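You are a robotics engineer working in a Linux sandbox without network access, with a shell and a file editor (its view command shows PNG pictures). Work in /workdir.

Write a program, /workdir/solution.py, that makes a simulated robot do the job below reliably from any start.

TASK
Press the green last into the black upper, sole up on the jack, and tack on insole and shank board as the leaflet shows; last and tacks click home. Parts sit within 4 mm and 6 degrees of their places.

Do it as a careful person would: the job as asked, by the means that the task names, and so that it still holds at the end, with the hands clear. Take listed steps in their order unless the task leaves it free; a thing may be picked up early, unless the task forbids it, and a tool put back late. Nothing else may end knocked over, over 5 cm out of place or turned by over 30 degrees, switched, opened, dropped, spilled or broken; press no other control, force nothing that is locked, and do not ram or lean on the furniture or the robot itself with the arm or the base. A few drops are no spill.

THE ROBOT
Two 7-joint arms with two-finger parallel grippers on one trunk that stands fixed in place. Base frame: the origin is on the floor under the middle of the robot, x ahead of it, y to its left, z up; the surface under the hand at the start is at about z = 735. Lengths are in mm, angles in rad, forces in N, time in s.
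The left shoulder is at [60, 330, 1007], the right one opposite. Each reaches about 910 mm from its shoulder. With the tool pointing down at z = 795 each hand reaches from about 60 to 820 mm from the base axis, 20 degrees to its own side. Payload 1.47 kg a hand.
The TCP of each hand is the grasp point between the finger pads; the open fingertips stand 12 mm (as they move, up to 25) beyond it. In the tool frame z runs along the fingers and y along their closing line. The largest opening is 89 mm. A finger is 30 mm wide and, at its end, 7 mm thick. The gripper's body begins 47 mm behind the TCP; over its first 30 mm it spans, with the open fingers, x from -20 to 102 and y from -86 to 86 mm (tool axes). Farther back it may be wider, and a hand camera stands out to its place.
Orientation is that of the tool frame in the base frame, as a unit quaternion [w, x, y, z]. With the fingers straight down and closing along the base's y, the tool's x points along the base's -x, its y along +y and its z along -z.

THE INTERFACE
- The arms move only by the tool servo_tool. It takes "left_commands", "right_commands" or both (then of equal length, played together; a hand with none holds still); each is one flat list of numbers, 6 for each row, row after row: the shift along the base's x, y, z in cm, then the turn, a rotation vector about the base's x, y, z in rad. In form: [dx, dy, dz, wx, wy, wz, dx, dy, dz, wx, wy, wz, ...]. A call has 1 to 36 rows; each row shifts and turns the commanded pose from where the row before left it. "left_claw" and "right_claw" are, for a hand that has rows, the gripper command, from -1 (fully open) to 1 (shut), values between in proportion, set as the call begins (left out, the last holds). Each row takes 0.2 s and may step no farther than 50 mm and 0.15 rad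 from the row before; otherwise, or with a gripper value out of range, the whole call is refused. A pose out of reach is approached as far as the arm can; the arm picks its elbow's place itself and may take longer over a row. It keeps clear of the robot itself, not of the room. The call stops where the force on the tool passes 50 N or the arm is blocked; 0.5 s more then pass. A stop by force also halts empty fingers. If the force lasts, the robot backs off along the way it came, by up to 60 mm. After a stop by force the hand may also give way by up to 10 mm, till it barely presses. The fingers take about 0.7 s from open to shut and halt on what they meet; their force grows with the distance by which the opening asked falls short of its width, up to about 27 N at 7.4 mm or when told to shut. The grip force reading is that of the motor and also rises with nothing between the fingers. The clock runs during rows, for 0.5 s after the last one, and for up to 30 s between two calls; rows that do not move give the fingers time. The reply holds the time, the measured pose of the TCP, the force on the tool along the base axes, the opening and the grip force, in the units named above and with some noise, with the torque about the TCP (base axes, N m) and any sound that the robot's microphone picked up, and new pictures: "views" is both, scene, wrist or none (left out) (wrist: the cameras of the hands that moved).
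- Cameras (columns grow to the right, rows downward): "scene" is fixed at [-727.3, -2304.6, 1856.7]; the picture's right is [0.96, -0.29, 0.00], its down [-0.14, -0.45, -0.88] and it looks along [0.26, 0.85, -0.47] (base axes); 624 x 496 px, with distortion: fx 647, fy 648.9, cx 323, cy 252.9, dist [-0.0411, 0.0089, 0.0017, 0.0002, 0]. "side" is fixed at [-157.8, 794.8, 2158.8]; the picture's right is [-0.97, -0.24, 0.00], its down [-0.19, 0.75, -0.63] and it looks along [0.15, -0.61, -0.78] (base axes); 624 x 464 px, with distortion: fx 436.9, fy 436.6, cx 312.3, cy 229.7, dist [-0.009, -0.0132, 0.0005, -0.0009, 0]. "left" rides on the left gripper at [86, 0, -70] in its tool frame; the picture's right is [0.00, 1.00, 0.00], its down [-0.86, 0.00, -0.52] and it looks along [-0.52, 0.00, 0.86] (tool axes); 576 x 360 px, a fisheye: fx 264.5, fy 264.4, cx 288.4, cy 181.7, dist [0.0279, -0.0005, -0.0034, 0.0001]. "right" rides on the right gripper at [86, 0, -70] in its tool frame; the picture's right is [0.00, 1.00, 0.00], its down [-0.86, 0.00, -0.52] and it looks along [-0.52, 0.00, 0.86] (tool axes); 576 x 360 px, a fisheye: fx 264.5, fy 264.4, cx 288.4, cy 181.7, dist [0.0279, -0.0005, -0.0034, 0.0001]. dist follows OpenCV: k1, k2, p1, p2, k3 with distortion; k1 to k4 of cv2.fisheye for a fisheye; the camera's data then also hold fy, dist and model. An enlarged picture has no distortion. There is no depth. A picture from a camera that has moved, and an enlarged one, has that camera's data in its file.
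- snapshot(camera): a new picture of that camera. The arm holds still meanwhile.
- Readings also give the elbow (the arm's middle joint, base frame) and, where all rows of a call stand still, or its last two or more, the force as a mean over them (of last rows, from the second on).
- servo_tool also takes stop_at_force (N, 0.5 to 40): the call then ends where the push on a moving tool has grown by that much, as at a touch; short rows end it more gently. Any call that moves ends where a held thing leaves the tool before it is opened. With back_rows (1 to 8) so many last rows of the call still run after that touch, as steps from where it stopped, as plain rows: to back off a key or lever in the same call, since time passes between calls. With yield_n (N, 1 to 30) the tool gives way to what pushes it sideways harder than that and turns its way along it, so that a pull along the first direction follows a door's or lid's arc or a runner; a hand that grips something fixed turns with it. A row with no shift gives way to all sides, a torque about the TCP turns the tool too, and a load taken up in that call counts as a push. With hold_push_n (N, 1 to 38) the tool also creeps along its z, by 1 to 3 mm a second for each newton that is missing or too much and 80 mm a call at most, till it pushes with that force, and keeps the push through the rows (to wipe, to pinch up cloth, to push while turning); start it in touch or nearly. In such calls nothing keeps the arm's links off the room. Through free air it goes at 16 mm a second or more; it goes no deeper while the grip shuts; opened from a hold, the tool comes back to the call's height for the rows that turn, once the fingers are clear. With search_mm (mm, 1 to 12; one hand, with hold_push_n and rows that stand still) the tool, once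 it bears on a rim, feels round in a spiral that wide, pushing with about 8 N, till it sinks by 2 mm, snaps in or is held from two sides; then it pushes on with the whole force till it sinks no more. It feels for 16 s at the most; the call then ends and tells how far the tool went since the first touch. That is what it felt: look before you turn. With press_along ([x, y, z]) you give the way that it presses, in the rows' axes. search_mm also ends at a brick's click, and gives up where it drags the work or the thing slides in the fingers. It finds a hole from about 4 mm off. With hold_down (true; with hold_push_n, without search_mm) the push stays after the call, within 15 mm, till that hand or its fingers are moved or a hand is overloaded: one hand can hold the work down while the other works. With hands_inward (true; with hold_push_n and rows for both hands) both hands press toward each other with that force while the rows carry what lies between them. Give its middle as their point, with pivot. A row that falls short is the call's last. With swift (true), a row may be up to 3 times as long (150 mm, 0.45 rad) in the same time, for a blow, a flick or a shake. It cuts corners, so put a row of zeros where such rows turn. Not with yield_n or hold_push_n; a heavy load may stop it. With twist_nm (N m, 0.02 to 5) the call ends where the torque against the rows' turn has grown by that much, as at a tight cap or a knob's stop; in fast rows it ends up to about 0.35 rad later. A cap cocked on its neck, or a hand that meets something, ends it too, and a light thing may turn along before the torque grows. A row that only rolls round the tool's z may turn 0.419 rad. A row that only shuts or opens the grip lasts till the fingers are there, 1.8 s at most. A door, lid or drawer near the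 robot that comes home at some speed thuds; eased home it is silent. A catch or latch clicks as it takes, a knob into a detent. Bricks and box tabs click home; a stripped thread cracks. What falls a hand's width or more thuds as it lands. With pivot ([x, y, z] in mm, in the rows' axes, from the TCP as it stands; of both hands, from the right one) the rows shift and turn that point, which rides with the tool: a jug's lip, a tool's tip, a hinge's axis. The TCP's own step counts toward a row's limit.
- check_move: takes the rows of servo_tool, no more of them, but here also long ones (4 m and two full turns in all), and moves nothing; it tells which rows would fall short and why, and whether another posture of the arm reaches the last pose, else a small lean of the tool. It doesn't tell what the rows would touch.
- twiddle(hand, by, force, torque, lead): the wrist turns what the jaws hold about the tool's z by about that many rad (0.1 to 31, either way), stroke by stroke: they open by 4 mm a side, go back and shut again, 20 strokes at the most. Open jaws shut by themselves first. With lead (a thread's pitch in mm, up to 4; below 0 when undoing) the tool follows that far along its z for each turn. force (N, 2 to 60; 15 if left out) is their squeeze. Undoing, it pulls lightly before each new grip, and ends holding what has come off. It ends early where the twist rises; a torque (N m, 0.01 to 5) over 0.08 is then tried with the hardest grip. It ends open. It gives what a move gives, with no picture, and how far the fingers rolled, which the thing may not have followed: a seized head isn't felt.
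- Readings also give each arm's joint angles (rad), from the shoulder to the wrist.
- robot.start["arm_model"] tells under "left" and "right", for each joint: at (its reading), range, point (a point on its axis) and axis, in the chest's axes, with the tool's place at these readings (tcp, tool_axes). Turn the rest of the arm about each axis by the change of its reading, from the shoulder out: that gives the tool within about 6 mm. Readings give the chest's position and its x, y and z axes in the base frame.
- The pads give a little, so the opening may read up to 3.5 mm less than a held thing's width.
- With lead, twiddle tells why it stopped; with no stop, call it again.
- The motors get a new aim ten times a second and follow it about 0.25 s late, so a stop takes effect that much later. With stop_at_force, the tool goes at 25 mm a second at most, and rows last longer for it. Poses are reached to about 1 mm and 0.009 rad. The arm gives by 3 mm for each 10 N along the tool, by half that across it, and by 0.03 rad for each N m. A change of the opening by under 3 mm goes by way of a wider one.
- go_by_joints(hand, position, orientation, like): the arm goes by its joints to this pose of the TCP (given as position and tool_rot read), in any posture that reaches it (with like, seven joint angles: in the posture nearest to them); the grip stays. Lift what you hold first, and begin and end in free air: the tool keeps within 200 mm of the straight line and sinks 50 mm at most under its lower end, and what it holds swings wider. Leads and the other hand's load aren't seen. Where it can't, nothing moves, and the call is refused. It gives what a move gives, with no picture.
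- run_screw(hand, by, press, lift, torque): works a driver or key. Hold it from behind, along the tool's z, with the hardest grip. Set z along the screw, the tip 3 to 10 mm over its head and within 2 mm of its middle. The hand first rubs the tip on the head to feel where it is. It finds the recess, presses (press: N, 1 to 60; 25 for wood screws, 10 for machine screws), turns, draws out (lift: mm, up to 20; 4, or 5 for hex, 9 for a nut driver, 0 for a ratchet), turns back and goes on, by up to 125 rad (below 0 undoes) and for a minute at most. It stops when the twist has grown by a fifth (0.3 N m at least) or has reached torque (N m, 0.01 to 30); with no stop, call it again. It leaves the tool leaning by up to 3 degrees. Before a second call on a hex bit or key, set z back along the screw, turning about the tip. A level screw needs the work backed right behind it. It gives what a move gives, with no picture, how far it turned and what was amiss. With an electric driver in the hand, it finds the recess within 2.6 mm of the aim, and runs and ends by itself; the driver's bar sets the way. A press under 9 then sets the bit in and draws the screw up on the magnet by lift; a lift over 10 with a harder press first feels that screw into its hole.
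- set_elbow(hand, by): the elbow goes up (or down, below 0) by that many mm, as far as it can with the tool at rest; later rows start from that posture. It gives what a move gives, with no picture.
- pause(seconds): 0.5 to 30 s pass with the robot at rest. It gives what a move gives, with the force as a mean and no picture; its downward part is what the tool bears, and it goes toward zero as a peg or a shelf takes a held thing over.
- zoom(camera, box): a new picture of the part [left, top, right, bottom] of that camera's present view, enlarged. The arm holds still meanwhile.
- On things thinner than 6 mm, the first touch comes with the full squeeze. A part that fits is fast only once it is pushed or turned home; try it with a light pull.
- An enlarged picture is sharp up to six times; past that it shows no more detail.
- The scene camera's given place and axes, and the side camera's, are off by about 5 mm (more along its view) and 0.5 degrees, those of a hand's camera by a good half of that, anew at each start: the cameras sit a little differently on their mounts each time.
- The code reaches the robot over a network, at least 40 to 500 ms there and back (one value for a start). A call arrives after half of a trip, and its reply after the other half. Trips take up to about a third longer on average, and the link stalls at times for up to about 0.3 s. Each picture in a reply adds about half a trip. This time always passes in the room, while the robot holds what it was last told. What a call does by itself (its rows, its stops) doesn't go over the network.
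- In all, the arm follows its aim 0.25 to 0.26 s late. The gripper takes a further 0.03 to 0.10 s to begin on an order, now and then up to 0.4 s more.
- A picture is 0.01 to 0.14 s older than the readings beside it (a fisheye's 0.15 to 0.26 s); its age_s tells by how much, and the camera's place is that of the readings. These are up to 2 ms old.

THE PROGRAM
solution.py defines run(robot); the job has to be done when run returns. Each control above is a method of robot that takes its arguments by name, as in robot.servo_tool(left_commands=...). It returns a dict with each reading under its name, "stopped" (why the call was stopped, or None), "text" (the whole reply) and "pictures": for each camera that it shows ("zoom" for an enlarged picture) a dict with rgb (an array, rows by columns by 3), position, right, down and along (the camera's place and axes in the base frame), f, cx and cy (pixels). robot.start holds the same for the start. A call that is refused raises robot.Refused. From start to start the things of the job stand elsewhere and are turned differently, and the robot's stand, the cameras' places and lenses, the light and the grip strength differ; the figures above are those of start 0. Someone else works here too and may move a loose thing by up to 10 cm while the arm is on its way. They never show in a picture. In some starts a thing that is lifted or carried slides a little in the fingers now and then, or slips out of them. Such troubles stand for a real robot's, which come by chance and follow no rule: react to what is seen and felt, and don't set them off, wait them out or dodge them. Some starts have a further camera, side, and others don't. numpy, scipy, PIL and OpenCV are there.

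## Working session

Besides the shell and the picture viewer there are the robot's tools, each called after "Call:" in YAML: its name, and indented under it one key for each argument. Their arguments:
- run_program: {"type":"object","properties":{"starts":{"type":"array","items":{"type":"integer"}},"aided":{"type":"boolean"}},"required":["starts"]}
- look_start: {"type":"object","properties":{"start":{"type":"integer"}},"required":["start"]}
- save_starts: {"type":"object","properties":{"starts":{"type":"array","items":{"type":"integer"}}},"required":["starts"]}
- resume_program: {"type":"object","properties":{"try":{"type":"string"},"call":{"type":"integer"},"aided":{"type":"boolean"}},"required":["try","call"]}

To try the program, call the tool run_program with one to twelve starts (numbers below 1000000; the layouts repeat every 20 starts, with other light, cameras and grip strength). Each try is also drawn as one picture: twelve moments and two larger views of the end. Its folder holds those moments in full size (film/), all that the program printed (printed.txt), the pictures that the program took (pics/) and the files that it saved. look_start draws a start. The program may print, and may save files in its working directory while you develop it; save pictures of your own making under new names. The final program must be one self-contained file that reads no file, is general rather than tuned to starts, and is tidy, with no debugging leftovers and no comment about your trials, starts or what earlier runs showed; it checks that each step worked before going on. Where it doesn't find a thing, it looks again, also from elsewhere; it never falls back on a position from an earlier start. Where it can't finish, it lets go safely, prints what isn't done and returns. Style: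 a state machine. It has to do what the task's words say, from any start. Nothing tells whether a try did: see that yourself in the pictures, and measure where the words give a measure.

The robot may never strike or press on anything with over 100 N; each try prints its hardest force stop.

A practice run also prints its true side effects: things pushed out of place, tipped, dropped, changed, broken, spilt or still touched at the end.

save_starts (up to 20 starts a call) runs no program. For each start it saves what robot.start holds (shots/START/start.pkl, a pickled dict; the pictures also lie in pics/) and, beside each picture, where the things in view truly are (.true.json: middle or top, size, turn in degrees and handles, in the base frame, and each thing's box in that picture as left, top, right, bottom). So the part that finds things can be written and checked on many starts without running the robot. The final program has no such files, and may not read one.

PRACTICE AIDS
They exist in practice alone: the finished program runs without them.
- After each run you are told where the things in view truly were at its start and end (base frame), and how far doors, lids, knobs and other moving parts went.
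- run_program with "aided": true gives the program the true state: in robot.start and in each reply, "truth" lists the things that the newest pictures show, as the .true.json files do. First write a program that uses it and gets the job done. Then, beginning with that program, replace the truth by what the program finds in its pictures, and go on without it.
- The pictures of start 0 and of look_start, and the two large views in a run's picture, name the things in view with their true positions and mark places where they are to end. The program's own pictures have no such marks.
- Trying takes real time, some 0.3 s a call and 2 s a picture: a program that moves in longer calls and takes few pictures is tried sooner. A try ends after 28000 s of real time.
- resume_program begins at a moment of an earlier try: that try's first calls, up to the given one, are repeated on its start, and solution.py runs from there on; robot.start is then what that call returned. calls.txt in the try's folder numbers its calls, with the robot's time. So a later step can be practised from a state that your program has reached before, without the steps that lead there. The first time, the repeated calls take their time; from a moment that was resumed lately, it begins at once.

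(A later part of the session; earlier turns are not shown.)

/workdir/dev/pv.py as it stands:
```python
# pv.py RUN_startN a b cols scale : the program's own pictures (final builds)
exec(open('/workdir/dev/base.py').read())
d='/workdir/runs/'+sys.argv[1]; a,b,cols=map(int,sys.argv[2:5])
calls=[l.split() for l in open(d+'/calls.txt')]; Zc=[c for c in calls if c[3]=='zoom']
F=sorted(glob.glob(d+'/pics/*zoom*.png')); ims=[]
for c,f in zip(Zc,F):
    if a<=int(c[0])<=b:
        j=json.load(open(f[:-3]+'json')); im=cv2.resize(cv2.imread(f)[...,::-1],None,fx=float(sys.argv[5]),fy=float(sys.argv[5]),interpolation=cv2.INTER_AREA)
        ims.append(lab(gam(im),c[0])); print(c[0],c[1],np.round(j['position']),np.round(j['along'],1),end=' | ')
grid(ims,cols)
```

Call:
run_program:
  starts: [400,401,402,403,404,405,406,407,408,409,410,411]

```text
start 400: the program ran to its end; ended at 932 s after 518 calls; force stops 0; side effects: none; picture: runs/045_start400/film.png
truly, at the start (base frame, mm): moulded upper middle [683.0, 230.0, 773.0], turned 2.0 degrees; punched insole middle [619.0, -32.0, 750.0], turned -1.0 degrees; shank board middle [563.0, -120.0, 750.0], turned -1.0 degrees; tack-holed last middle [660.0, 357.0, 777.0], turned 0.0 degrees; insole tack middle [499.0, 73.0, 741.0], turned 143.0 degrees; insole tack middle [505.0, -193.0, 741.0], turned -67.0 degrees; insole tack middle [748.0, -184.0, 741.0], turned 106.0 degrees; steel shank strip middle [560.0, -288.0, 750.0], turned 0.0 degrees; chestnut lift middle [520.0, -375.0, 752.0], turned 0.0 degrees; tack block middle [630.0, -200.0, 746.0], turned -90.0 degrees; insole rest middle [618.0, -66.0, 742.0], turned -91.0 degrees; ribbed heel tip middle [598.0, -375.0, 753.0], turned -90.0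 degrees; cork filler middle [685.0, -288.0, 751.0], turned 0.0 degrees; soling parts board middle [635.0, -390.0, 742.0], turned -90.0 degrees; tan lift middle [674.0, -375.0, 752.0], turned 0.0 degrees; left-foot leather outsole middle [635.0, -479.0, 751.0], turned 0.0 degrees
truly, at the end (base frame, mm): moulded upper middle [658.0, 106.0, 820.0], turned 1.0 degrees; punched insole middle [659.0, 107.0, 861.0], turned 0.0 degrees; shank board middle [610.0, 107.0, 864.0], turned 1.0 degrees; tack-holed last middle [658.0, 106.0, 817.0], turned 0.0 degrees; insole tack middle [565.0, 106.0, 866.0], turned -63.0 degrees; insole tack middle [735.0, 107.0, 863.0], turned -2.0 degrees; insole tack middle [660.0, 106.0, 866.0], turned -171.0 degrees; chestnut lift middle [520.0, -375.0, 752.0], turned 0.0 degrees; steel shank strip middle [560.0, -288.0, 750.0], turned 0.0 degrees; ribbed heel tip middle [598.0, -375.0, 753.0], turned -90.0 degrees; soling parts board middle [635.0, -390.0, 742.0], turned -90.0 degrees; left-foot leather outsole middle [635.0, -479.0, 751.0], turned 0.0 degrees; tan lift middle [674.0, -375.0, 752.0], turned 0.0 degrees
MOVE_TACK: the left arm did not get where it should (stopped in row 1 (left hand): the held thing left the tool; the commanded pose is now the measured one)
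done: clearing of the jack
done: upper
PRESS_LAST: the left camera cannot get a view of [652. 106. 860.]
done: last
done: insole
done: shank board
done: waist tack
done: heel tack
done: toe tack
4 of 4 clicks heard, 3 tacks seen in their places

start 401: the program ran to its end; ended at 898 s after 490 calls; force stops 0; side effects: none; picture: runs/045_start401/film.png
truly, at the start (base frame, mm): moulded upper middle [517.0, 186.0, 773.0], turned -1.0 degrees; punched insole middle [534.0, -76.0, 750.0], turned 0.0 degrees; shank board middle [479.0, -165.0, 750.0], turned 0.0 degrees; tack-holed last middle [523.0, 304.0, 777.0], turned 1.0 degrees; insole tack middle [478.0, -221.0, 741.0], turned 97.0 degrees; insole tack middle [536.0, -217.0, 741.0], turned 73.0 degrees; insole tack middle [664.0, -244.0, 741.0], turned 124.0 degrees; steel shank strip middle [460.0, -338.0, 750.0], turned 0.0 degrees; tack block middle [530.0, -250.0, 746.0], turned -90.0 degrees; chestnut lift middle [420.0, -425.0, 752.0], turned 0.0 degrees; insole rest middle [534.0, -110.0, 742.0], turned -90.0 degrees; cork filler middle [585.0, -338.0, 751.0], turned 0.0 degrees; ribbed heel tip middle [498.0, -425.0, 753.0], turned -90.0 degrees; tan lift middle [574.0, -425.0, 752.0], turned 0.0 degrees; soling parts board middle [535.0, -440.0, 742.0], turned -90.0 degrees
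truly, at the end (base frame, mm): moulded upper middle [558.0, 56.0, 820.0], turned 1.0 degrees; punched insole middle [559.0, 57.0, 861.0], turned 1.0 degrees; shank board middle [510.0, 55.0, 864.0], turned 1.0 degrees; tack-holed last middle [558.0, 56.0, 817.0], turned 1.0 degrees; insole tack middle [560.0, 56.0, 866.0], turned -25.0 degrees; insole tack middle [465.0, 55.0, 866.0], turned -173.0 degrees; insole tack middle [635.0, 57.0, 863.0], turned -178.0 degrees; chestnut lift middle [420.0, -425.0, 752.0], turned 0.0 degrees; steel shank strip middle [460.0, -338.0, 750.0], turned 0.0 degrees; ribbed heel tip middle [498.0, -425.0, 753.0], turned -90.0 degrees; soling parts board middle [535.0, -440.0, 742.0], turned -90.0 degrees; tan lift middle [574.0, -425.0, 752.0], turned 0.0 degrees; tack block middle [530.0, -250.0, 746.0], turned -90.0 degrees; cork filler middle [585.0, -338.0, 751.0], turned 0.0 degrees; left-foot leather outsole middle [535.0, -529.0, 751.0], turned 0.0 degrees; dark lift middle [652.0, -425.0, 752.0], turned 0.0 degrees
done: clearing of the jack
done: upper
done: last
done: insole
done: shank board
PICK_TACK: the right arm did not get where it should (stopped in row 7 (right hand): the held thing left the tool; the commanded pose is now the measured one)
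done: waist tack
done: heel tack
done: toe tack
4 of 4 clicks heard, 3 tacks seen in their places

start 402: the program ran to its end; ended at 1514 s after 756 calls; force stops 0; side effects: none; picture: runs/045_start402/film.png
truly, at the start (base frame, mm): moulded upper middle [373.0, 288.0, 773.0], turned 1.0 degrees; punched insole middle [400.0, 20.0, 750.0], turned 0.0 degrees; shank board middle [345.0, -70.0, 750.0], turned 0.0 degrees; tack-holed last middle [454.0, 409.0, 777.0], turned 2.0 degrees; insole tack middle [282.0, -153.0, 741.0], turned 97.0 degrees; insole tack middle [369.0, -120.0, 741.0], turned 126.0 degrees; insole tack middle [530.0, -155.0, 741.0], turned 175.0 degrees; cork filler middle [435.0, -238.0, 751.0], turned 0.0 degrees; tack block middle [380.0, -150.0, 746.0], turned -90.0 degrees; steel shank strip middle [310.0, -238.0, 750.0], turned 0.0 degrees; tan lift middle [424.0, -325.0, 752.0], turned 0.0 degrees; ribbed heel tip middle [348.0, -325.0, 753.0], turned -90.0 degrees; dark lift middle [502.0, -325.0, 752.0], turned 0.0 degrees; soling parts board middle [385.0, -340.0, 742.0], turned -90.0 degrees; insole rest middle [400.0, -15.0, 742.0], turned -90.0 degrees; chestnut lift middle [270.0, -325.0, 752.0], turned 0.0 degrees
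truly, at the end (base frame, mm): moulded upper middle [409.0, 156.0, 820.0], turned 1.0 degrees; punched insole middle [410.0, 155.0, 861.0], turned 1.0 degrees; shank board middle [360.0, 155.0, 864.0], turned 1.0 degrees; tack-holed last middle [409.0, 156.0, 817.0], turned 1.0 degrees; insole tack middle [485.0, 157.0, 863.0], turned 25.0 degrees; insole tack middle [315.0, 155.0, 866.0], turned 167.0 degrees; insole tack middle [410.0, 156.0, 866.0], turned -174.0 degrees; ribbed heel tip middle [348.0, -325.0, 753.0], turned -90.0 degrees; left-foot leather outsole middle [385.0, -430.0, 751.0], turned 0.0 degrees; tan lift middle [424.0, -325.0, 752.0], turned 0.0 degrees; chestnut lift middle [270.0, -325.0, 752.0], turned 0.0 degrees; soling parts board middle [385.0, -340.0, 742.0], turned -90.0 degrees; steel shank strip middle [310.0, -238.0, 750.0], turned 0.0 degrees; dark lift middle [502.0, -325.0, 752.0], turned 0.0 degrees; cork filler middle [435.0, -238.0, 751.0], turned 0.0 degrees; star nut middle [575.0, -445.0, 744.0], turned 90.0 degrees
done: clearing of the jack
PICK_SHOE: the left arm did not get where it should (stopped in row 3 (left hand): the held thing left the tool; the commanded pose is now the measured one)
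PICK_SHOE: the fingers met something on their way to the upper
done: upper
SEAT_SHOE: the right arm was stopped on its way (stopped in row 9 (right hand): the held thing left the tool; the commanded pose is now the measured one)
done: last
done: insole
done: shank board
done: waist tack
PICK_TACK: the tack has been moved
done: heel tack
DRIVE_TACK: the right arm was stopped on its way (stopped in row 16 (right hand): the held thing left the tool; the commanded pose is now the measured one)
MOVE_TACK: the right arm was stopped on its way (stopped in row 28 (right hand): the held thing left the tool; the commanded pose is now the measured one)
done: toe tack
4 of 4 clicks heard, 3 tacks seen in their places

start 403: the program ran to its end; ended at 614 s after 375 calls; force stops 0; side effects: none; picture: runs/045_start403/film.png
truly, at the start (base frame, mm): moulded upper middle [555.0, 139.0, 773.0], turned -1.0 degrees; punched insole middle [508.0, -123.0, 750.0], turned 2.0 degrees; shank board middle [456.0, -215.0, 750.0], turned 2.0 degrees; tack-holed last middle [547.0, 260.0, 777.0], turned -1.0 degrees; insole tack middle [423.0, -282.0, 741.0], turned 35.0 degrees; insole tack middle [613.0, -308.0, 741.0], turned 162.0 degrees; insole tack middle [657.0, -289.0, 741.0], turned 63.0 degrees; steel shank strip middle [460.0, -388.0, 750.0], turned 0.0 degrees; tack block middle [530.0, -300.0, 746.0], turned -90.0 degrees; chestnut lift middle [420.0, -475.0, 752.0], turned 0.0 degrees; ribbed heel tip middle [498.0, -475.0, 753.0], turned -90.0 degrees; cork filler middle [585.0, -388.0, 751.0], turned 0.0 degrees; soling parts board middle [535.0, -490.0, 742.0], turned -90.0 degrees; tan lift middle [574.0, -475.0, 752.0], turned 0.0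 degrees; insole rest middle [509.0, -158.0, 742.0], turned -88.0 degrees; left-foot leather outsole middle [535.0, -579.0, 751.0], turned 0.0 degrees
truly, at the end (base frame, mm): moulded upper middle [559.0, 6.0, 820.0], turned 0.0 degrees; punched insole middle [560.0, 6.0, 861.0], turned 1.0 degrees; shank board middle [510.0, 5.0, 864.0], turned 1.0 degrees; tack-holed last middle [559.0, 6.0, 817.0], turned 1.0 degrees; insole tack middle [561.0, 6.0, 866.0], turned -180.0 degrees; insole tack middle [466.0, 5.0, 866.0], turned 179.0 degrees; insole tack middle [636.0, 7.0, 863.0], turned -179.0 degrees; steel shank strip middle [460.0, -388.0, 750.0], turned 0.0 degrees; chestnut lift middle [420.0, -475.0, 752.0], turned 0.0 degrees; ribbed heel tip middle [498.0, -475.0, 753.0], turned -90.0 degrees; tack block middle [530.0, -300.0, 746.0], turned -90.0 degrees; cork filler middle [585.0, -388.0, 751.0], turned 0.0 degrees; soling parts board middle [535.0, -490.0, 742.0], turned -90.0 degrees; tan lift middle [574.0, -475.0, 752.0], turned 0.0 degrees; left-foot leather outsole middle [535.0, -579.0, 751.0], turned 0.0 degrees; insole rest middle [509.0, -158.0, 742.0], turned -88.0 degrees
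done: clearing of the jack
done: upper
done: last
done: insole
done: shank board
done: waist tack
done: heel tack
done: toe tack
4 of 4 clicks heard, 3 tacks seen in their places

start 404: the program ran to its end; ended at 745 s after 437 calls; force stops 0; side effects: none; picture: runs/045_start404/film.png
truly, at the start (base frame, mm): moulded upper middle [376.0, 196.0, 773.0], turned 1.0 degrees; punched insole middle [412.0, -74.0, 750.0], turned 0.0 degrees; shank board middle [357.0, -164.0, 750.0], turned 0.0 degrees; tack-holed last middle [393.0, 319.0, 777.0], turned -6.0 degrees; insole tack middle [316.0, -264.0, 757.0], turned 90.0 degrees; insole tack middle [299.0, -220.0, 741.0], turned -85.0 degrees; insole tack middle [489.0, -234.0, 741.0], turned -122.0 degrees; lasting leaflet middle [675.0, 36.0, 868.0], turned -86.0 degrees; insole rest middle [412.0, -109.0, 742.0], turned -90.0 degrees; tack block middle [356.0, -264.0, 746.0], turned -90.0 degrees; cork filler middle [435.0, -338.0, 751.0], turned 0.0 degrees; steel shank strip middle [310.0, -338.0, 750.0], turned 0.0 degrees; ribbed heel tip middle [348.0, -425.0, 753.0], turned -90.0 degrees; tan lift middle [424.0, -425.0, 752.0], turned 0.0 degrees; chestnut lift middle [270.0, -425.0, 752.0], turned 0.0 degrees; soling parts board middle [385.0, -440.0, 742.0], turned -90.0 degrees
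truly, at the end (base frame, mm): moulded upper middle [409.0, 56.0, 820.0], turned 1.0 degrees; punched insole middle [411.0, 56.0, 861.0], turned 1.0 degrees; shank board middle [361.0, 55.0, 864.0], turned 1.0 degrees; tack-holed last middle [409.0, 56.0, 817.0], turned 0.0 degrees; insole tack middle [411.0, 56.0, 866.0], turned 70.0 degrees; insole tack middle [316.0, 56.0, 866.0], turned -155.0 degrees; insole tack middle [486.0, 56.0, 863.0], turned -172.0 degrees; ribbed heel tip middle [348.0, -425.0, 753.0], turned -90.0 degrees; steel shank strip middle [310.0, -338.0, 750.0], turned 0.0 degrees; tan lift middle [424.0, -425.0, 752.0], turned 0.0 degrees; cork filler middle [435.0, -338.0, 751.0], turned 0.0 degrees; chestnut lift middle [270.0, -425.0, 752.0], turned 0.0 degrees; soling parts board middle [385.0, -440.0, 742.0], turned -90.0 degrees; tack block middle [356.0, -264.0, 746.0], turned -90.0 degrees; dark lift middle [502.0, -425.0, 752.0], turned 0.0 degrees; left-foot leather outsole middle [385.0, -530.0, 751.0], turned 0.0 degrees
done: clearing of the jack
done: upper
done: last
done: insole
done: shank board
PICK_TACK: the tack has been moved
done: waist tack
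done: heel tack
done: toe tack
4 of 4 clicks heard, 3 tacks seen in their places

start 405: the program ran to its end; ended at 784 s after 434 calls; force stops 0; side effects: none; picture: runs/045_start405/film.png
truly, at the start (base frame, mm): moulded upper middle [498.0, 289.0, 773.0], turned 4.0 degrees; punched insole middle [500.0, 20.0, 750.0], turned 0.0 degrees; shank board middle [445.0, -70.0, 750.0], turned 0.0 degrees; tack-holed last middle [451.0, 416.0, 777.0], turned -2.0 degrees; insole tack middle [331.0, 73.0, 741.0], turned -45.0 degrees; insole tack middle [460.0, -149.0, 757.0], turned 92.0 degrees; insole tack middle [557.0, 91.0, 745.0], turned -40.0 degrees; tack block middle [460.0, -149.0, 746.0], turned -88.0 degrees; insole rest middle [500.0, -15.0, 742.0], turned -90.0 degrees; steel shank strip middle [410.0, -238.0, 750.0], turned 0.0 degrees; cork filler middle [535.0, -238.0, 751.0], turned 0.0 degrees; chestnut lift middle [370.0, -325.0, 752.0], turned 0.0 degrees; ribbed heel tip middle [448.0, -325.0, 753.0], turned -90.0 degrees
truly, at the end (base frame, mm): moulded upper middle [509.0, 156.0, 820.0], turned 1.0 degrees; punched insole middle [510.0, 156.0, 861.0], turned 1.0 degrees; shank board middle [461.0, 156.0, 864.0], turned 1.0 degrees; tack-holed last middle [509.0, 156.0, 817.0], turned 1.0 degrees; insole tack middle [585.0, 158.0, 863.0], turned 1.0 degrees; insole tack middle [415.0, 155.0, 866.0], turned 72.0 degrees; insole tack middle [510.0, 156.0, 866.0], turned -141.0 degrees; chestnut lift middle [370.0, -325.0, 752.0], turned 0.0 degrees; ribbed heel tip middle [448.0, -325.0, 753.0], turned -90.0 degrees; left-foot leather outsole middle [485.0, -430.0, 751.0], turned 0.0 degrees; steel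 shank strip middle [410.0, -238.0, 750.0], turned 0.0 degrees; soling parts board middle [485.0, -340.0, 742.0], turned -90.0 degrees; tan lift middle [524.0, -325.0, 752.0], turned 0.0 degrees; cork filler middle [535.0, -238.0, 751.0], turned 0.0 degrees; dark lift middle [602.0, -325.0, 752.0], turned 0.0 degrees; tack block middle [460.0, -150.0, 746.0], turned -88.0 degrees
done: clearing of the jack
done: upper
done: last
done: insole
done: shank board
done: waist tack
done: heel tack
done: toe tack
4 of 4 clicks heard, 3 tacks seen in their places

start 406: the program ran to its end; ended at 766 s after 465 calls; force stops 0; side effects: none; picture: runs/045_start406/film.png
truly, at the start (base frame, mm): moulded upper middle [403.0, 249.0, 773.0], turned 2.0 degrees; punched insole middle [400.0, -30.0, 750.0], turned 0.0 degrees; shank board middle [345.0, -120.0, 750.0], turned 0.0 degrees; tack-holed last middle [458.0, 370.0, 777.0], turned -2.0 degrees; insole tack middle [257.0, -195.0, 741.0], turned -49.0 degrees; insole tack middle [380.0, -200.0, 757.0], turned 90.0 degrees; insole tack middle [426.0, 47.0, 747.0], turned 10.0 degrees; insole rest middle [400.0, -65.0, 742.0], turned -90.0 degrees; tack block middle [380.0, -200.0, 746.0], turned -90.0 degrees; cork filler middle [435.0, -288.0, 751.0], turned 0.0 degrees; steel shank strip middle [310.0, -288.0, 750.0], turned 0.0 degrees; ribbed heel tip middle [348.0, -375.0, 753.0], turned -90.0 degrees; tan lift middle [424.0, -375.0, 752.0], turned 0.0 degrees; lasting leaflet middle [720.0, 25.0, 868.0], turned -92.0 degrees; chestnut lift middle [270.0, -375.0, 752.0], turned 0.0 degrees; dark lift middle [502.0, -375.0, 752.0], turned 0.0 degrees
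truly, at the end (base frame, mm): moulded upper middle [409.0, 106.0, 820.0], turned 1.0 degrees; punched insole middle [410.0, 106.0, 861.0], turned 1.0 degrees; shank board middle [360.0, 105.0, 864.0], turned 1.0 degrees; tack-holed last middle [409.0, 106.0, 817.0], turned 1.0 degrees; insole tack middle [485.0, 107.0, 863.0], turned 1.0 degrees; insole tack middle [410.0, 106.0, 866.0], turned 71.0 degrees; insole tack middle [315.0, 104.0, 866.0], turned 174.0 degrees; ribbed heel tip middle [348.0, -375.0, 753.0], turned -90.0 degrees; tan lift middle [424.0, -375.0, 752.0], turned 0.0 degrees; chestnut lift middle [270.0, -375.0, 752.0], turned 0.0 degrees; soling parts board middle [385.0, -390.0, 742.0], turned -90.0 degrees; left-foot leather outsole middle [385.0, -480.0, 751.0], turned 0.0 degrees; steel shank strip middle [310.0, -288.0, 750.0], turned 0.0 degrees; cork filler middle [435.0, -288.0, 751.0], turned 0.0 degrees; dark lift middle [502.0, -375.0, 752.0], turned 0.0 degrees; tack block middle [379.0, -201.0, 746.0], turned -90.0 degrees
done: clearing of the jack
done: upper
done: last
done: insole
PICK_SHEET: the right arm did not get where it should (stopped in row 7 (right hand): the held thing left the tool; the commanded pose is now the measured one)
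done: shank board
done: waist tack
done: heel tack
done: toe tack
4 of 4 clicks heard, 3 tacks seen in their places

start 407: the program ran to its end; ended at 929 s after 429 calls; force stops 0; side effects: none; picture: runs/045_start407/film.png
truly, at the start (base frame, mm): moulded upper middle [477.0, 331.0, 773.0], turned 2.0 degrees; punched insole middle [488.0, 71.0, 750.0], turned 0.0 degrees; shank board middle [433.0, -18.0, 750.0], turned 0.0 degrees; tack-holed last middle [423.0, 459.0, 777.0], turned 3.0 degrees; insole tack middle [335.0, -92.0, 741.0], turned -134.0 degrees; insole tack middle [425.0, -130.0, 741.0], turned -76.0 degrees; insole tack middle [607.0, -112.0, 741.0], turned -146.0 degrees; steel shank strip middle [360.0, -188.0, 750.0], turned 0.0 degrees; tack block middle [430.0, -100.0, 746.0], turned -90.0 degrees; cork filler middle [485.0, -188.0, 751.0], turned 0.0 degrees; ribbed heel tip middle [398.0, -275.0, 753.0], turned -90.0 degrees; chestnut lift middle [320.0, -275.0, 752.0], turned 0.0 degrees; tan lift middle [474.0, -275.0, 752.0], turned 0.0 degrees; insole rest middle [488.0, 37.0, 742.0], turned -90.0 degrees; soling parts board middle [435.0, -290.0, 742.0], turned -90.0 degrees; dark lift middle [552.0, -275.0, 752.0], turned 0.0 degrees
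truly, at the end (base frame, mm): moulded upper middle [459.0, 206.0, 820.0], turned 0.0 degrees; punched insole middle [460.0, 205.0, 861.0], turned 0.0 degrees; shank board middle [411.0, 206.0, 864.0], turned 0.0 degrees; tack-holed last middle [459.0, 206.0, 817.0], turned 0.0 degrees; insole tack middle [536.0, 206.0, 863.0], turned -180.0 degrees; insole tack middle [366.0, 206.0, 866.0], turned -171.0 degrees; insole tack middle [461.0, 206.0, 866.0], turned -180.0 degrees; left-foot leather outsole middle [435.0, -380.0, 751.0], turned 0.0 degrees; ribbed heel tip middle [398.0, -275.0, 753.0], turned -90.0 degrees; chestnut lift middle [320.0, -275.0, 752.0], turned 0.0 degrees; soling parts board middle [435.0, -290.0, 742.0], turned -90.0 degrees; tan lift middle [474.0, -275.0, 752.0], turned 0.0 degrees; steel shank strip middle [360.0, -188.0, 750.0], turned 0.0 degrees; dark lift middle [552.0, -275.0, 752.0], turned 0.0 degrees; cork filler middle [485.0, -188.0, 751.0], turned 0.0 degrees; sole clamp bar middle [298.0, -595.0, 745.0], turned -90.0 degrees
done: clearing of the jack
done: upper
done: last
done: insole
done: shank board
done: waist tack
done: heel tack
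done: toe tack
4 of 4 clicks heard, 3 tacks seen in their places

start 408: the program ran to its end; ended at 609 s after 303 calls; force stops 0; side effects: none; picture: runs/045_start408/film.png
truly, at the start (base frame, mm): moulded upper middle [355.0, 344.0, 773.0], turned 1.0 degrees; punched insole middle [417.0, 56.0, 750.0], turned 1.0 degrees; shank board middle [364.0, -35.0, 750.0], turned 1.0 degrees; tack-holed last middle [389.0, 461.0, 777.0], turned -2.0 degrees; insole tack middle [245.0, -25.0, 741.0], turned 165.0 degrees; insole tack middle [407.0, -104.0, 757.0], turned 92.0 degrees; insole tack middle [594.0, -104.0, 741.0], turned -119.0 degrees; lasting leaflet middle [676.0, 151.0, 868.0], turned -87.0 degrees; cork filler middle [435.0, -188.0, 751.0], turned 0.0 degrees; tack block middle [407.0, -104.0, 746.0], turned -88.0 degrees; tan lift middle [424.0, -275.0, 752.0], turned 0.0 degrees; steel shank strip middle [310.0, -188.0, 750.0], turned 0.0 degrees; dark lift middle [502.0, -275.0, 752.0], turned 0.0 degrees; ribbed heel tip middle [348.0, -275.0, 753.0], turned -90.0 degrees; insole rest middle [417.0, 22.0, 742.0], turned -89.0 degrees; soling parts board middle [385.0, -290.0, 742.0], turned -90.0 degrees
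truly, at the end (base frame, mm): moulded upper middle [413.0, 204.0, 820.0], turned -1.0 degrees; punched insole middle [417.0, 56.0, 750.0], turned 1.0 degrees; shank board middle [364.0, -35.0, 750.0], turned 1.0 degrees; tack-holed last middle [366.0, 375.0, 768.0], turned 30.0 degrees; insole tack middle [245.0, -25.0, 741.0], turned 165.0 degrees; insole tack middle [407.0, -104.0, 757.0], turned 92.0 degrees; insole tack middle [594.0, -104.0, 741.0], turned -119.0 degrees; left-foot leather outsole middle [385.0, -380.0, 751.0], turned 0.0 degrees; ribbed heel tip middle [348.0, -275.0, 753.0], turned -90.0 degrees; tan lift middle [424.0, -275.0, 752.0], turned 0.0 degrees; soling parts board middle [385.0, -290.0, 742.0], turned -90.0 degrees; chestnut lift middle [270.0, -275.0, 752.0], turned 0.0 degrees; dark lift middle [502.0, -275.0, 752.0], turned 0.0 degrees; steel shank strip middle [310.0, -188.0, 750.0], turned 0.0 degrees; cork filler middle [435.0, -188.0, 751.0], turned 0.0 degrees; star nut middle [575.0, -395.0, 744.0], turned 90.0 degrees
done: clearing of the jack
done: upper
TURN_SHOE: the left arm was stopped on its way (stopped in row 11 (left hand): the held thing left the tool; the commanded pose is now the measured one)
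TURN_SHOE: the right arm has no way to [ 340.  286. 1077.]
TURN_SHOE: the right arm has no way to [ 341.  286. 1078.]
TURN_SHOE: the right arm has no way to [ 338.  286. 1079.]
TURN_SHOE: the right arm has no way to [ 339.  286. 1077.]
TURN_SHOE: the right arm has no way to [ 340.  287. 1079.]
TURN_SHOE: the right arm has no way to [ 335.  286. 1076.]
TURN_SHOE: the right arm has no way to [ 339.  287. 1078.]
TURN_SHOE: the right arm has no way to [ 340.  286. 1079.]
TURN_SHOE: the right arm has no way to [ 339.  287. 1077.]
TURN_SHOE: the right arm has no way to [ 339.  286. 1078.]
not done: last, insole, shank board, waist tack, heel tack, toe tack

start 409: the program ran to its end; ended at 1160 s after 714 calls; force stops 0; side effects: none; picture: runs/045_start409/film.png
truly, at the start (base frame, mm): moulded upper middle [419.0, 286.0, 773.0], turned 5.0 degrees; punched insole middle [444.0, 28.0, 750.0], turned 1.0 degrees; shank board middle [390.0, -63.0, 750.0], turned 1.0 degrees; tack-holed last middle [439.0, 411.0, 777.0], turned -2.0 degrees; insole tack middle [341.0, -136.0, 741.0], turned 151.0 degrees; insole tack middle [412.0, -158.0, 757.0], turned 86.0 degrees; insole tack middle [612.0, -142.0, 741.0], turned -141.0 degrees; lasting leaflet middle [764.0, 233.0, 868.0], turned -85.0 degrees; tack block middle [412.0, -158.0, 746.0], turned -94.0 degrees; steel shank strip middle [360.0, -238.0, 750.0], turned 0.0 degrees; cork filler middle [485.0, -238.0, 751.0], turned 0.0 degrees; ribbed heel tip middle [398.0, -325.0, 753.0], turned -90.0 degrees; tan lift middle [474.0, -325.0, 752.0], turned 0.0 degrees; chestnut lift middle [320.0, -325.0, 752.0], turned 0.0 degrees; soling parts board middle [435.0, -340.0, 742.0],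 turned -90.0 degrees; dark lift middle [552.0, -325.0, 752.0], turned 0.0 degrees
truly, at the end (base frame, mm): moulded upper middle [460.0, 156.0, 820.0], turned 0.0 degrees; punched insole middle [461.0, 156.0, 861.0], turned 1.0 degrees; shank board middle [411.0, 155.0, 864.0], turned 1.0 degrees; tack-holed last middle [460.0, 156.0, 817.0], turned 1.0 degrees; insole tack middle [536.0, 157.0, 863.0], turned 166.0 degrees; insole tack middle [366.0, 155.0, 866.0], turned 66.0 degrees; insole tack middle [461.0, 156.0, 866.0], turned -178.0 degrees; ribbed heel tip middle [398.0, -325.0, 753.0], turned -90.0 degrees; chestnut lift middle [320.0, -325.0, 752.0], turned 0.0 degrees; left-foot leather outsole middle [435.0, -430.0, 751.0], turned 0.0 degrees; soling parts board middle [435.0, -340.0, 742.0], turned -90.0 degrees; tan lift middle [474.0, -325.0, 752.0], turned 0.0 degrees; steel shank strip middle [360.0, -238.0, 750.0], turned 0.0 degrees; cork filler middle [485.0, -238.0, 751.0], turned 0.0 degrees; dark lift middle [552.0, -325.0, 752.0], turned 0.0 degrees; tack block middle [413.0, -157.0, 746.0], turned -94.0 degrees
done: clearing of the jack
PICK_SHOE: the left arm did not get where it should (stopped in row 7 (left hand): the held thing left the tool; the commanded pose is now the measured one)
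done: upper
TURN_SHOE: the left arm was stopped on its way (stopped in row 10 (left hand): the held thing left the tool; the commanded pose is now the measured one)
TURN_SHOE: the left arm was stopped on its way (stopped in row 3 (left hand): the held thing left the tool; the commanded pose is now the measured one)
PICK_SHOE: the left arm did not get where it should (stopped in row 7 (left hand): the held thing left the tool; the commanded pose is now the measured one)
PICK_SHOE: the last has been moved
done: last
done: insole
done: shank board
done: waist tack
done: heel tack
done: toe tack
4 of 4 clicks heard, 3 tacks seen in their places

start 410: the program ran to its end; ended at 789 s after 466 calls; force stops 0; side effects: none; picture: runs/045_start410/film.png
truly, at the start (base frame, mm): moulded upper middle [408.0, 244.0, 773.0], turned -2.0 degrees; punched insole middle [450.0, -30.0, 750.0], turned 0.0 degrees; shank board middle [395.0, -120.0, 750.0], turned 0.0 degrees; tack-holed last middle [455.0, 375.0, 777.0], turned -2.0 degrees; insole tack middle [296.0, 135.0, 741.0], turned -169.0 degrees; insole tack middle [317.0, -192.0, 741.0], turned -42.0 degrees; insole tack middle [634.0, -109.0, 741.0], turned 73.0 degrees; insole rest middle [450.0, -65.0, 742.0], turned -90.0 degrees; tack block middle [430.0, -200.0, 746.0], turned -90.0 degrees; steel shank strip middle [360.0, -288.0, 750.0], turned 0.0 degrees; cork filler middle [485.0, -288.0, 751.0], turned 0.0 degrees; ribbed heel tip middle [398.0, -375.0, 753.0], turned -90.0 degrees; chestnut lift middle [320.0, -375.0, 752.0], turned 0.0 degrees; tan lift middle [474.0, -375.0, 752.0], turned 0.0 degrees; soling parts board middle [435.0, -390.0, 742.0], turned -90.0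 degrees; dark lift middle [552.0, -375.0, 752.0], turned 0.0 degrees
truly, at the end (base frame, mm): moulded upper middle [460.0, 106.0, 821.0], turned 1.0 degrees; punched insole middle [461.0, 106.0, 861.0], turned 1.0 degrees; shank board middle [412.0, 106.0, 864.0], turned 1.0 degrees; tack-holed last middle [460.0, 106.0, 817.0], turned 1.0 degrees; insole tack middle [461.0, 106.0, 866.0], turned 5.0 degrees; insole tack middle [536.0, 108.0, 863.0], turned 178.0 degrees; insole tack middle [366.0, 105.0, 866.0], turned -179.0 degrees; ribbed heel tip middle [398.0, -375.0, 753.0], turned -90.0 degrees; chestnut lift middle [320.0, -375.0, 752.0], turned 0.0 degrees; steel shank strip middle [360.0, -288.0, 750.0], turned 0.0 degrees; tan lift middle [474.0, -375.0, 752.0], turned 0.0 degrees; soling parts board middle [435.0, -390.0, 742.0], turned -90.0 degrees; left-foot leather outsole middle [435.0, -480.0, 751.0], turned 0.0 degrees; cork filler middle [485.0, -288.0, 751.0], turned 0.0 degrees; dark lift middle [552.0, -375.0, 752.0], turned 0.0 degrees; tack block middle [430.0, -200.0, 746.0], turned -90.0 degrees
done: clearing of the jack
done: upper
done: last
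done: insole
done: shank board
done: waist tack
done: heel tack
done: toe tack
4 of 4 clicks heard, 3 tacks seen in their places

start 411: the program ran to its end; ended at 865 s after 476 calls; force stops 0; side effects: none; picture: runs/045_start411/film.png
truly, at the start (base frame, mm): moulded upper middle [543.0, 143.0, 773.0], turned -2.0 degrees; punched insole middle [540.0, -125.0, 750.0], turned -2.0 degrees; shank board middle [482.0, -213.0, 750.0], turned -2.0 degrees; tack-holed last middle [531.0, 267.0, 777.0], turned -4.0 degrees; insole tack middle [433.0, -294.0, 741.0], turned 95.0 degrees; insole tack middle [625.0, -276.0, 741.0], turned -166.0 degrees; insole tack middle [654.0, -283.0, 741.0], turned 52.0 degrees; steel shank strip middle [460.0, -388.0, 750.0], turned 0.0 degrees; tack block middle [530.0, -300.0, 746.0], turned -90.0 degrees; chestnut lift middle [420.0, -475.0, 752.0], turned 0.0 degrees; insole rest middle [539.0, -160.0, 742.0], turned -92.0 degrees; ribbed heel tip middle [498.0, -475.0, 753.0], turned -90.0 degrees; cork filler middle [585.0, -388.0, 751.0], turned 0.0 degrees; soling parts board middle [535.0, -490.0, 742.0], turned -90.0 degrees; tan lift middle [574.0, -475.0, 752.0], turned 0.0 degrees
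truly, at the end (base frame, mm): moulded upper middle [560.0, 7.0, 820.0], turned 1.0 degrees; punched insole middle [561.0, 7.0, 861.0], turned 2.0 degrees; shank board middle [511.0, 5.0, 864.0], turned 1.0 degrees; tack-holed last middle [560.0, 7.0, 817.0], turned 1.0 degrees; insole tack middle [561.0, 7.0, 866.0], turned 173.0 degrees; insole tack middle [466.0, 4.0, 866.0], turned 114.0 degrees; insole tack middle [636.0, 9.0, 863.0], turned 170.0 degrees; steel shank strip middle [460.0, -388.0, 750.0], turned 0.0 degrees; chestnut lift middle [420.0, -475.0, 752.0], turned 0.0 degrees; ribbed heel tip middle [498.0, -475.0, 753.0], turned -90.0 degrees; tack block middle [530.0, -300.0, 746.0], turned -90.0 degrees; cork filler middle [585.0, -388.0, 751.0], turned 0.0 degrees; soling parts board middle [535.0, -490.0, 742.0], turned -90.0 degrees; tan lift middle [574.0, -475.0, 752.0], turned 0.0 degrees; left-foot leather outsole middle [535.0, -579.0, 751.0], turned 0.0 degrees; insole rest middle [539.0, -160.0, 742.0], turned -92.0 degrees
done: clearing of the jack
done: upper
done: last
done: insole
done: shank board
done: waist tack
done: heel tack
done: toe tack
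4 of 4 clicks heard, 3 tacks seen in their places
```

```bash
cd /workdir && cp solution.py bak/solution_045.py && cp -r src bak/src_045 && cat dev/fake.py dev/ed.py && python dev/pv.py 045_start408 135 225 6 0.33
```

```text
# offline: restore a Job from a snapshot with a kinematic fake robot
exec(open('/workdir/dev/base.py').read())
import zlib,re
_d=open('/workdir/dev/dbg.py').read()
exec(_d[_d.index('def _dec'):_d.index('def _wrap')])
class Fake:
    class Refused(Exception): pass
    def __init__(s,start): s.start=load('/workdir/shots/%d/start.pkl'%(start%20)); s.verbose=False
    def put(s,arm,q,pose=None):
        P=pose or arm.forward(q)[0]
        r={arm.name+'_position':P.p,arm.name+'_tool_rot':np.roll(Rotation.from_matrix(P.R).as_quat(),1),arm.name+'_joint angles':q,'stopped':None,'text':''}
        s.cell.reply.update(r); return r
    def go_by_joints(s,hand,position,orientation,like):
        if s.verbose: print('  go',hand,np.round(position),np.round(like,2))
        return s.put(getattr(s.cell,hand),np.array(like),Pose(position,qR(orientation)))
    def pause(s,seconds): return {'stopped':None,'text':''}
    def servo_tool(s,**k):
        for arm in s.cell.arms:
            if arm.name+'_commands' in k:
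                P,q=arm.pose,arm.joints
                for row in np.reshape(k[arm.name+'_commands'],(-1,6)):
                    P=P.nudged(np.r_[row[:3]*10,row[3:]]); q2=arm.inverse(P,q)
                    if q2 is None: print('  servo cannot follow',P.p); break
                    q=q2
                r=s.put(arm,q,P)
                if arm.name+'_claw' in k: r[arm.name+'_finger_gap']=(1-k[arm.name+'_claw'])*OPEN/2
        return r
def restore(run,n,start='*'):
    f=glob.glob('/workdir/runs/%03d_start%s/s%04d.bin'%(run,start,n))[0]
    rb=Fake(int(re.search(r'start(\d+)',f).group(1))); job=Job(rb); rb.cell=job.cell
    st=_dec(pickle.loads(zlib.decompress(open(f,'rb').read())),job)
    for k in('todo','uncalibrated','rounds','heads','seen','jack','seat','tack'): setattr(job,k,st.get(k,0))
    job.blocks.update(st['blocks']); job.blocks.pop('trunk',0); job.blocks.update(jack_blocks(job.jack))
    for a,(m,g,k) in zip(job.cell.arms,st['arms']):
        a.mount,a.grip,a.asked=m,g,k; rb.put(a,a.posture(a.home),a.home)
    for a,e in zip(job.cell.arms,st.get('readings',[])):
        rb.put(a,e[0],e[1]); job.cell.reply[a.name+'_finger_gap']=e[2]
    P=Plan.__new__(Plan); P.middle=np.array([560,0,BENCH]); P.grain=4.; P.points=level_grid(P.middle,620,4.); P.mat=np.unpackbits(st['mat'])[:311*311].reshape(311,311)>0
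    job.plan=P
    return job
def why(arm,q):
    pose=arm.forward(q)[0]; pts=pose@arm.skin(3); m,r=arm.links(q)
    E,S=np.vstack([pts,m]),np.r_[np.zeros(len(pts)),r]; out={}
    for k,g in arm.cell.blocks.items():
        d=np.min([b.distance(E) for b in g],axis=0)-S if g else np.array([999]); i=d.argmin(); out[getattr(k,'name',k)]=(round(d.min()),'hand' if i<len(pts) else i-len(pts))
    T,TS=arm.other.balls(); d=cdist(E,T)-TS-S[:,None]; i,j=np.unravel_index(d.argmin(),d.shape); out['other']=(round(d.min()),'hand' if i<len(pts) else i-len(pts),j)
    return {k:v for k,v in out.items() if v[0]<40}
def sub(f,a,b,n=1):
    import glob
    f=glob.glob('/workdir/src/%s*'%f)[0] if '/' not in f else f
    s=open(f).read(); assert s.count(a)==n,(f,a,s.count(a)); open(f,'w').write(s.replace(a,b))
def cut(f,a,b,new=''):
    "replace from a up to (not including) b"
    import glob
    f=glob.glob('/workdir/src/%s*'%f)[0]; s=open(f).read(); assert s.count(a)==1,(a,s.count(a)); i=s.index(a); j=s.index(b,i); open(f,'w').write(s[:i]+new+s[j:])
135 264.2 [ 184.  462. 1014.] [ 0.6 -0.  -0.8] | 138 274.7 [471. 456. 915.] [-0.7  0.  -0.7] | 141 280.1 [457. 457. 846.] [-0.7  0.  -0.7] | 152 297.6 [ 410.  452. 1002.] [-0.  -0.8 -0.6] | 155 301.8 [ 410.  205. 1130.] [ 0. -0. -1.] | 159 309.1 [ 402.  206. 1080.] [ 0. -0. -1.] | 163 315.0 [ 402.  405. 1029.] [ 0.  -0.8 -0.6] | 169 326.4 [ 380.  449. 1136.] [ 0.  0. -1.] | 172 331.6 [ 441.  330. 1099.] [ 0.4  0.  -0.9] | 175 335.8 [ 410.  220. 1136.] [-0. -0. -1.] | 179 340.8 [ 380. -230. 1135.] [ 0.  0. -1.] | 182 345.0 [ 440.  -70. 1096.] [ 0.4  0.  -0.9] | 185 348.6 [ 410.   20. 1134.] [ 0. -0. -1.] | 189 358.0 [ 408.  360. 1086.] [-0. -0. -1.] | 192 361.8 [ 408.  560. 1014.] [ 0.  -0.6 -0.8] | 195 366.1 [ 208.  360. 1014.] [ 0.6  0.  -0.8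] | 198 377.8 [492. 408. 928.] [-0.4 -0.2 -0.9] | 201 383.1 [497. 396. 860.] [-0.4 -0.2 -0.9] | 208 398.6 [ 404.  157. 1235.] [ 0.   0.4 -0.9] | 211 404.9 [ 405.   -5. 1040.] [ 0.   1.  -0.3] | 218 420.4 [ 406.  158. 1236.] [ 0.   0.4 -0.9] | 221 427.6 [ 405.   -5. 1041.] [-0.   1.  -0.3] | 
```

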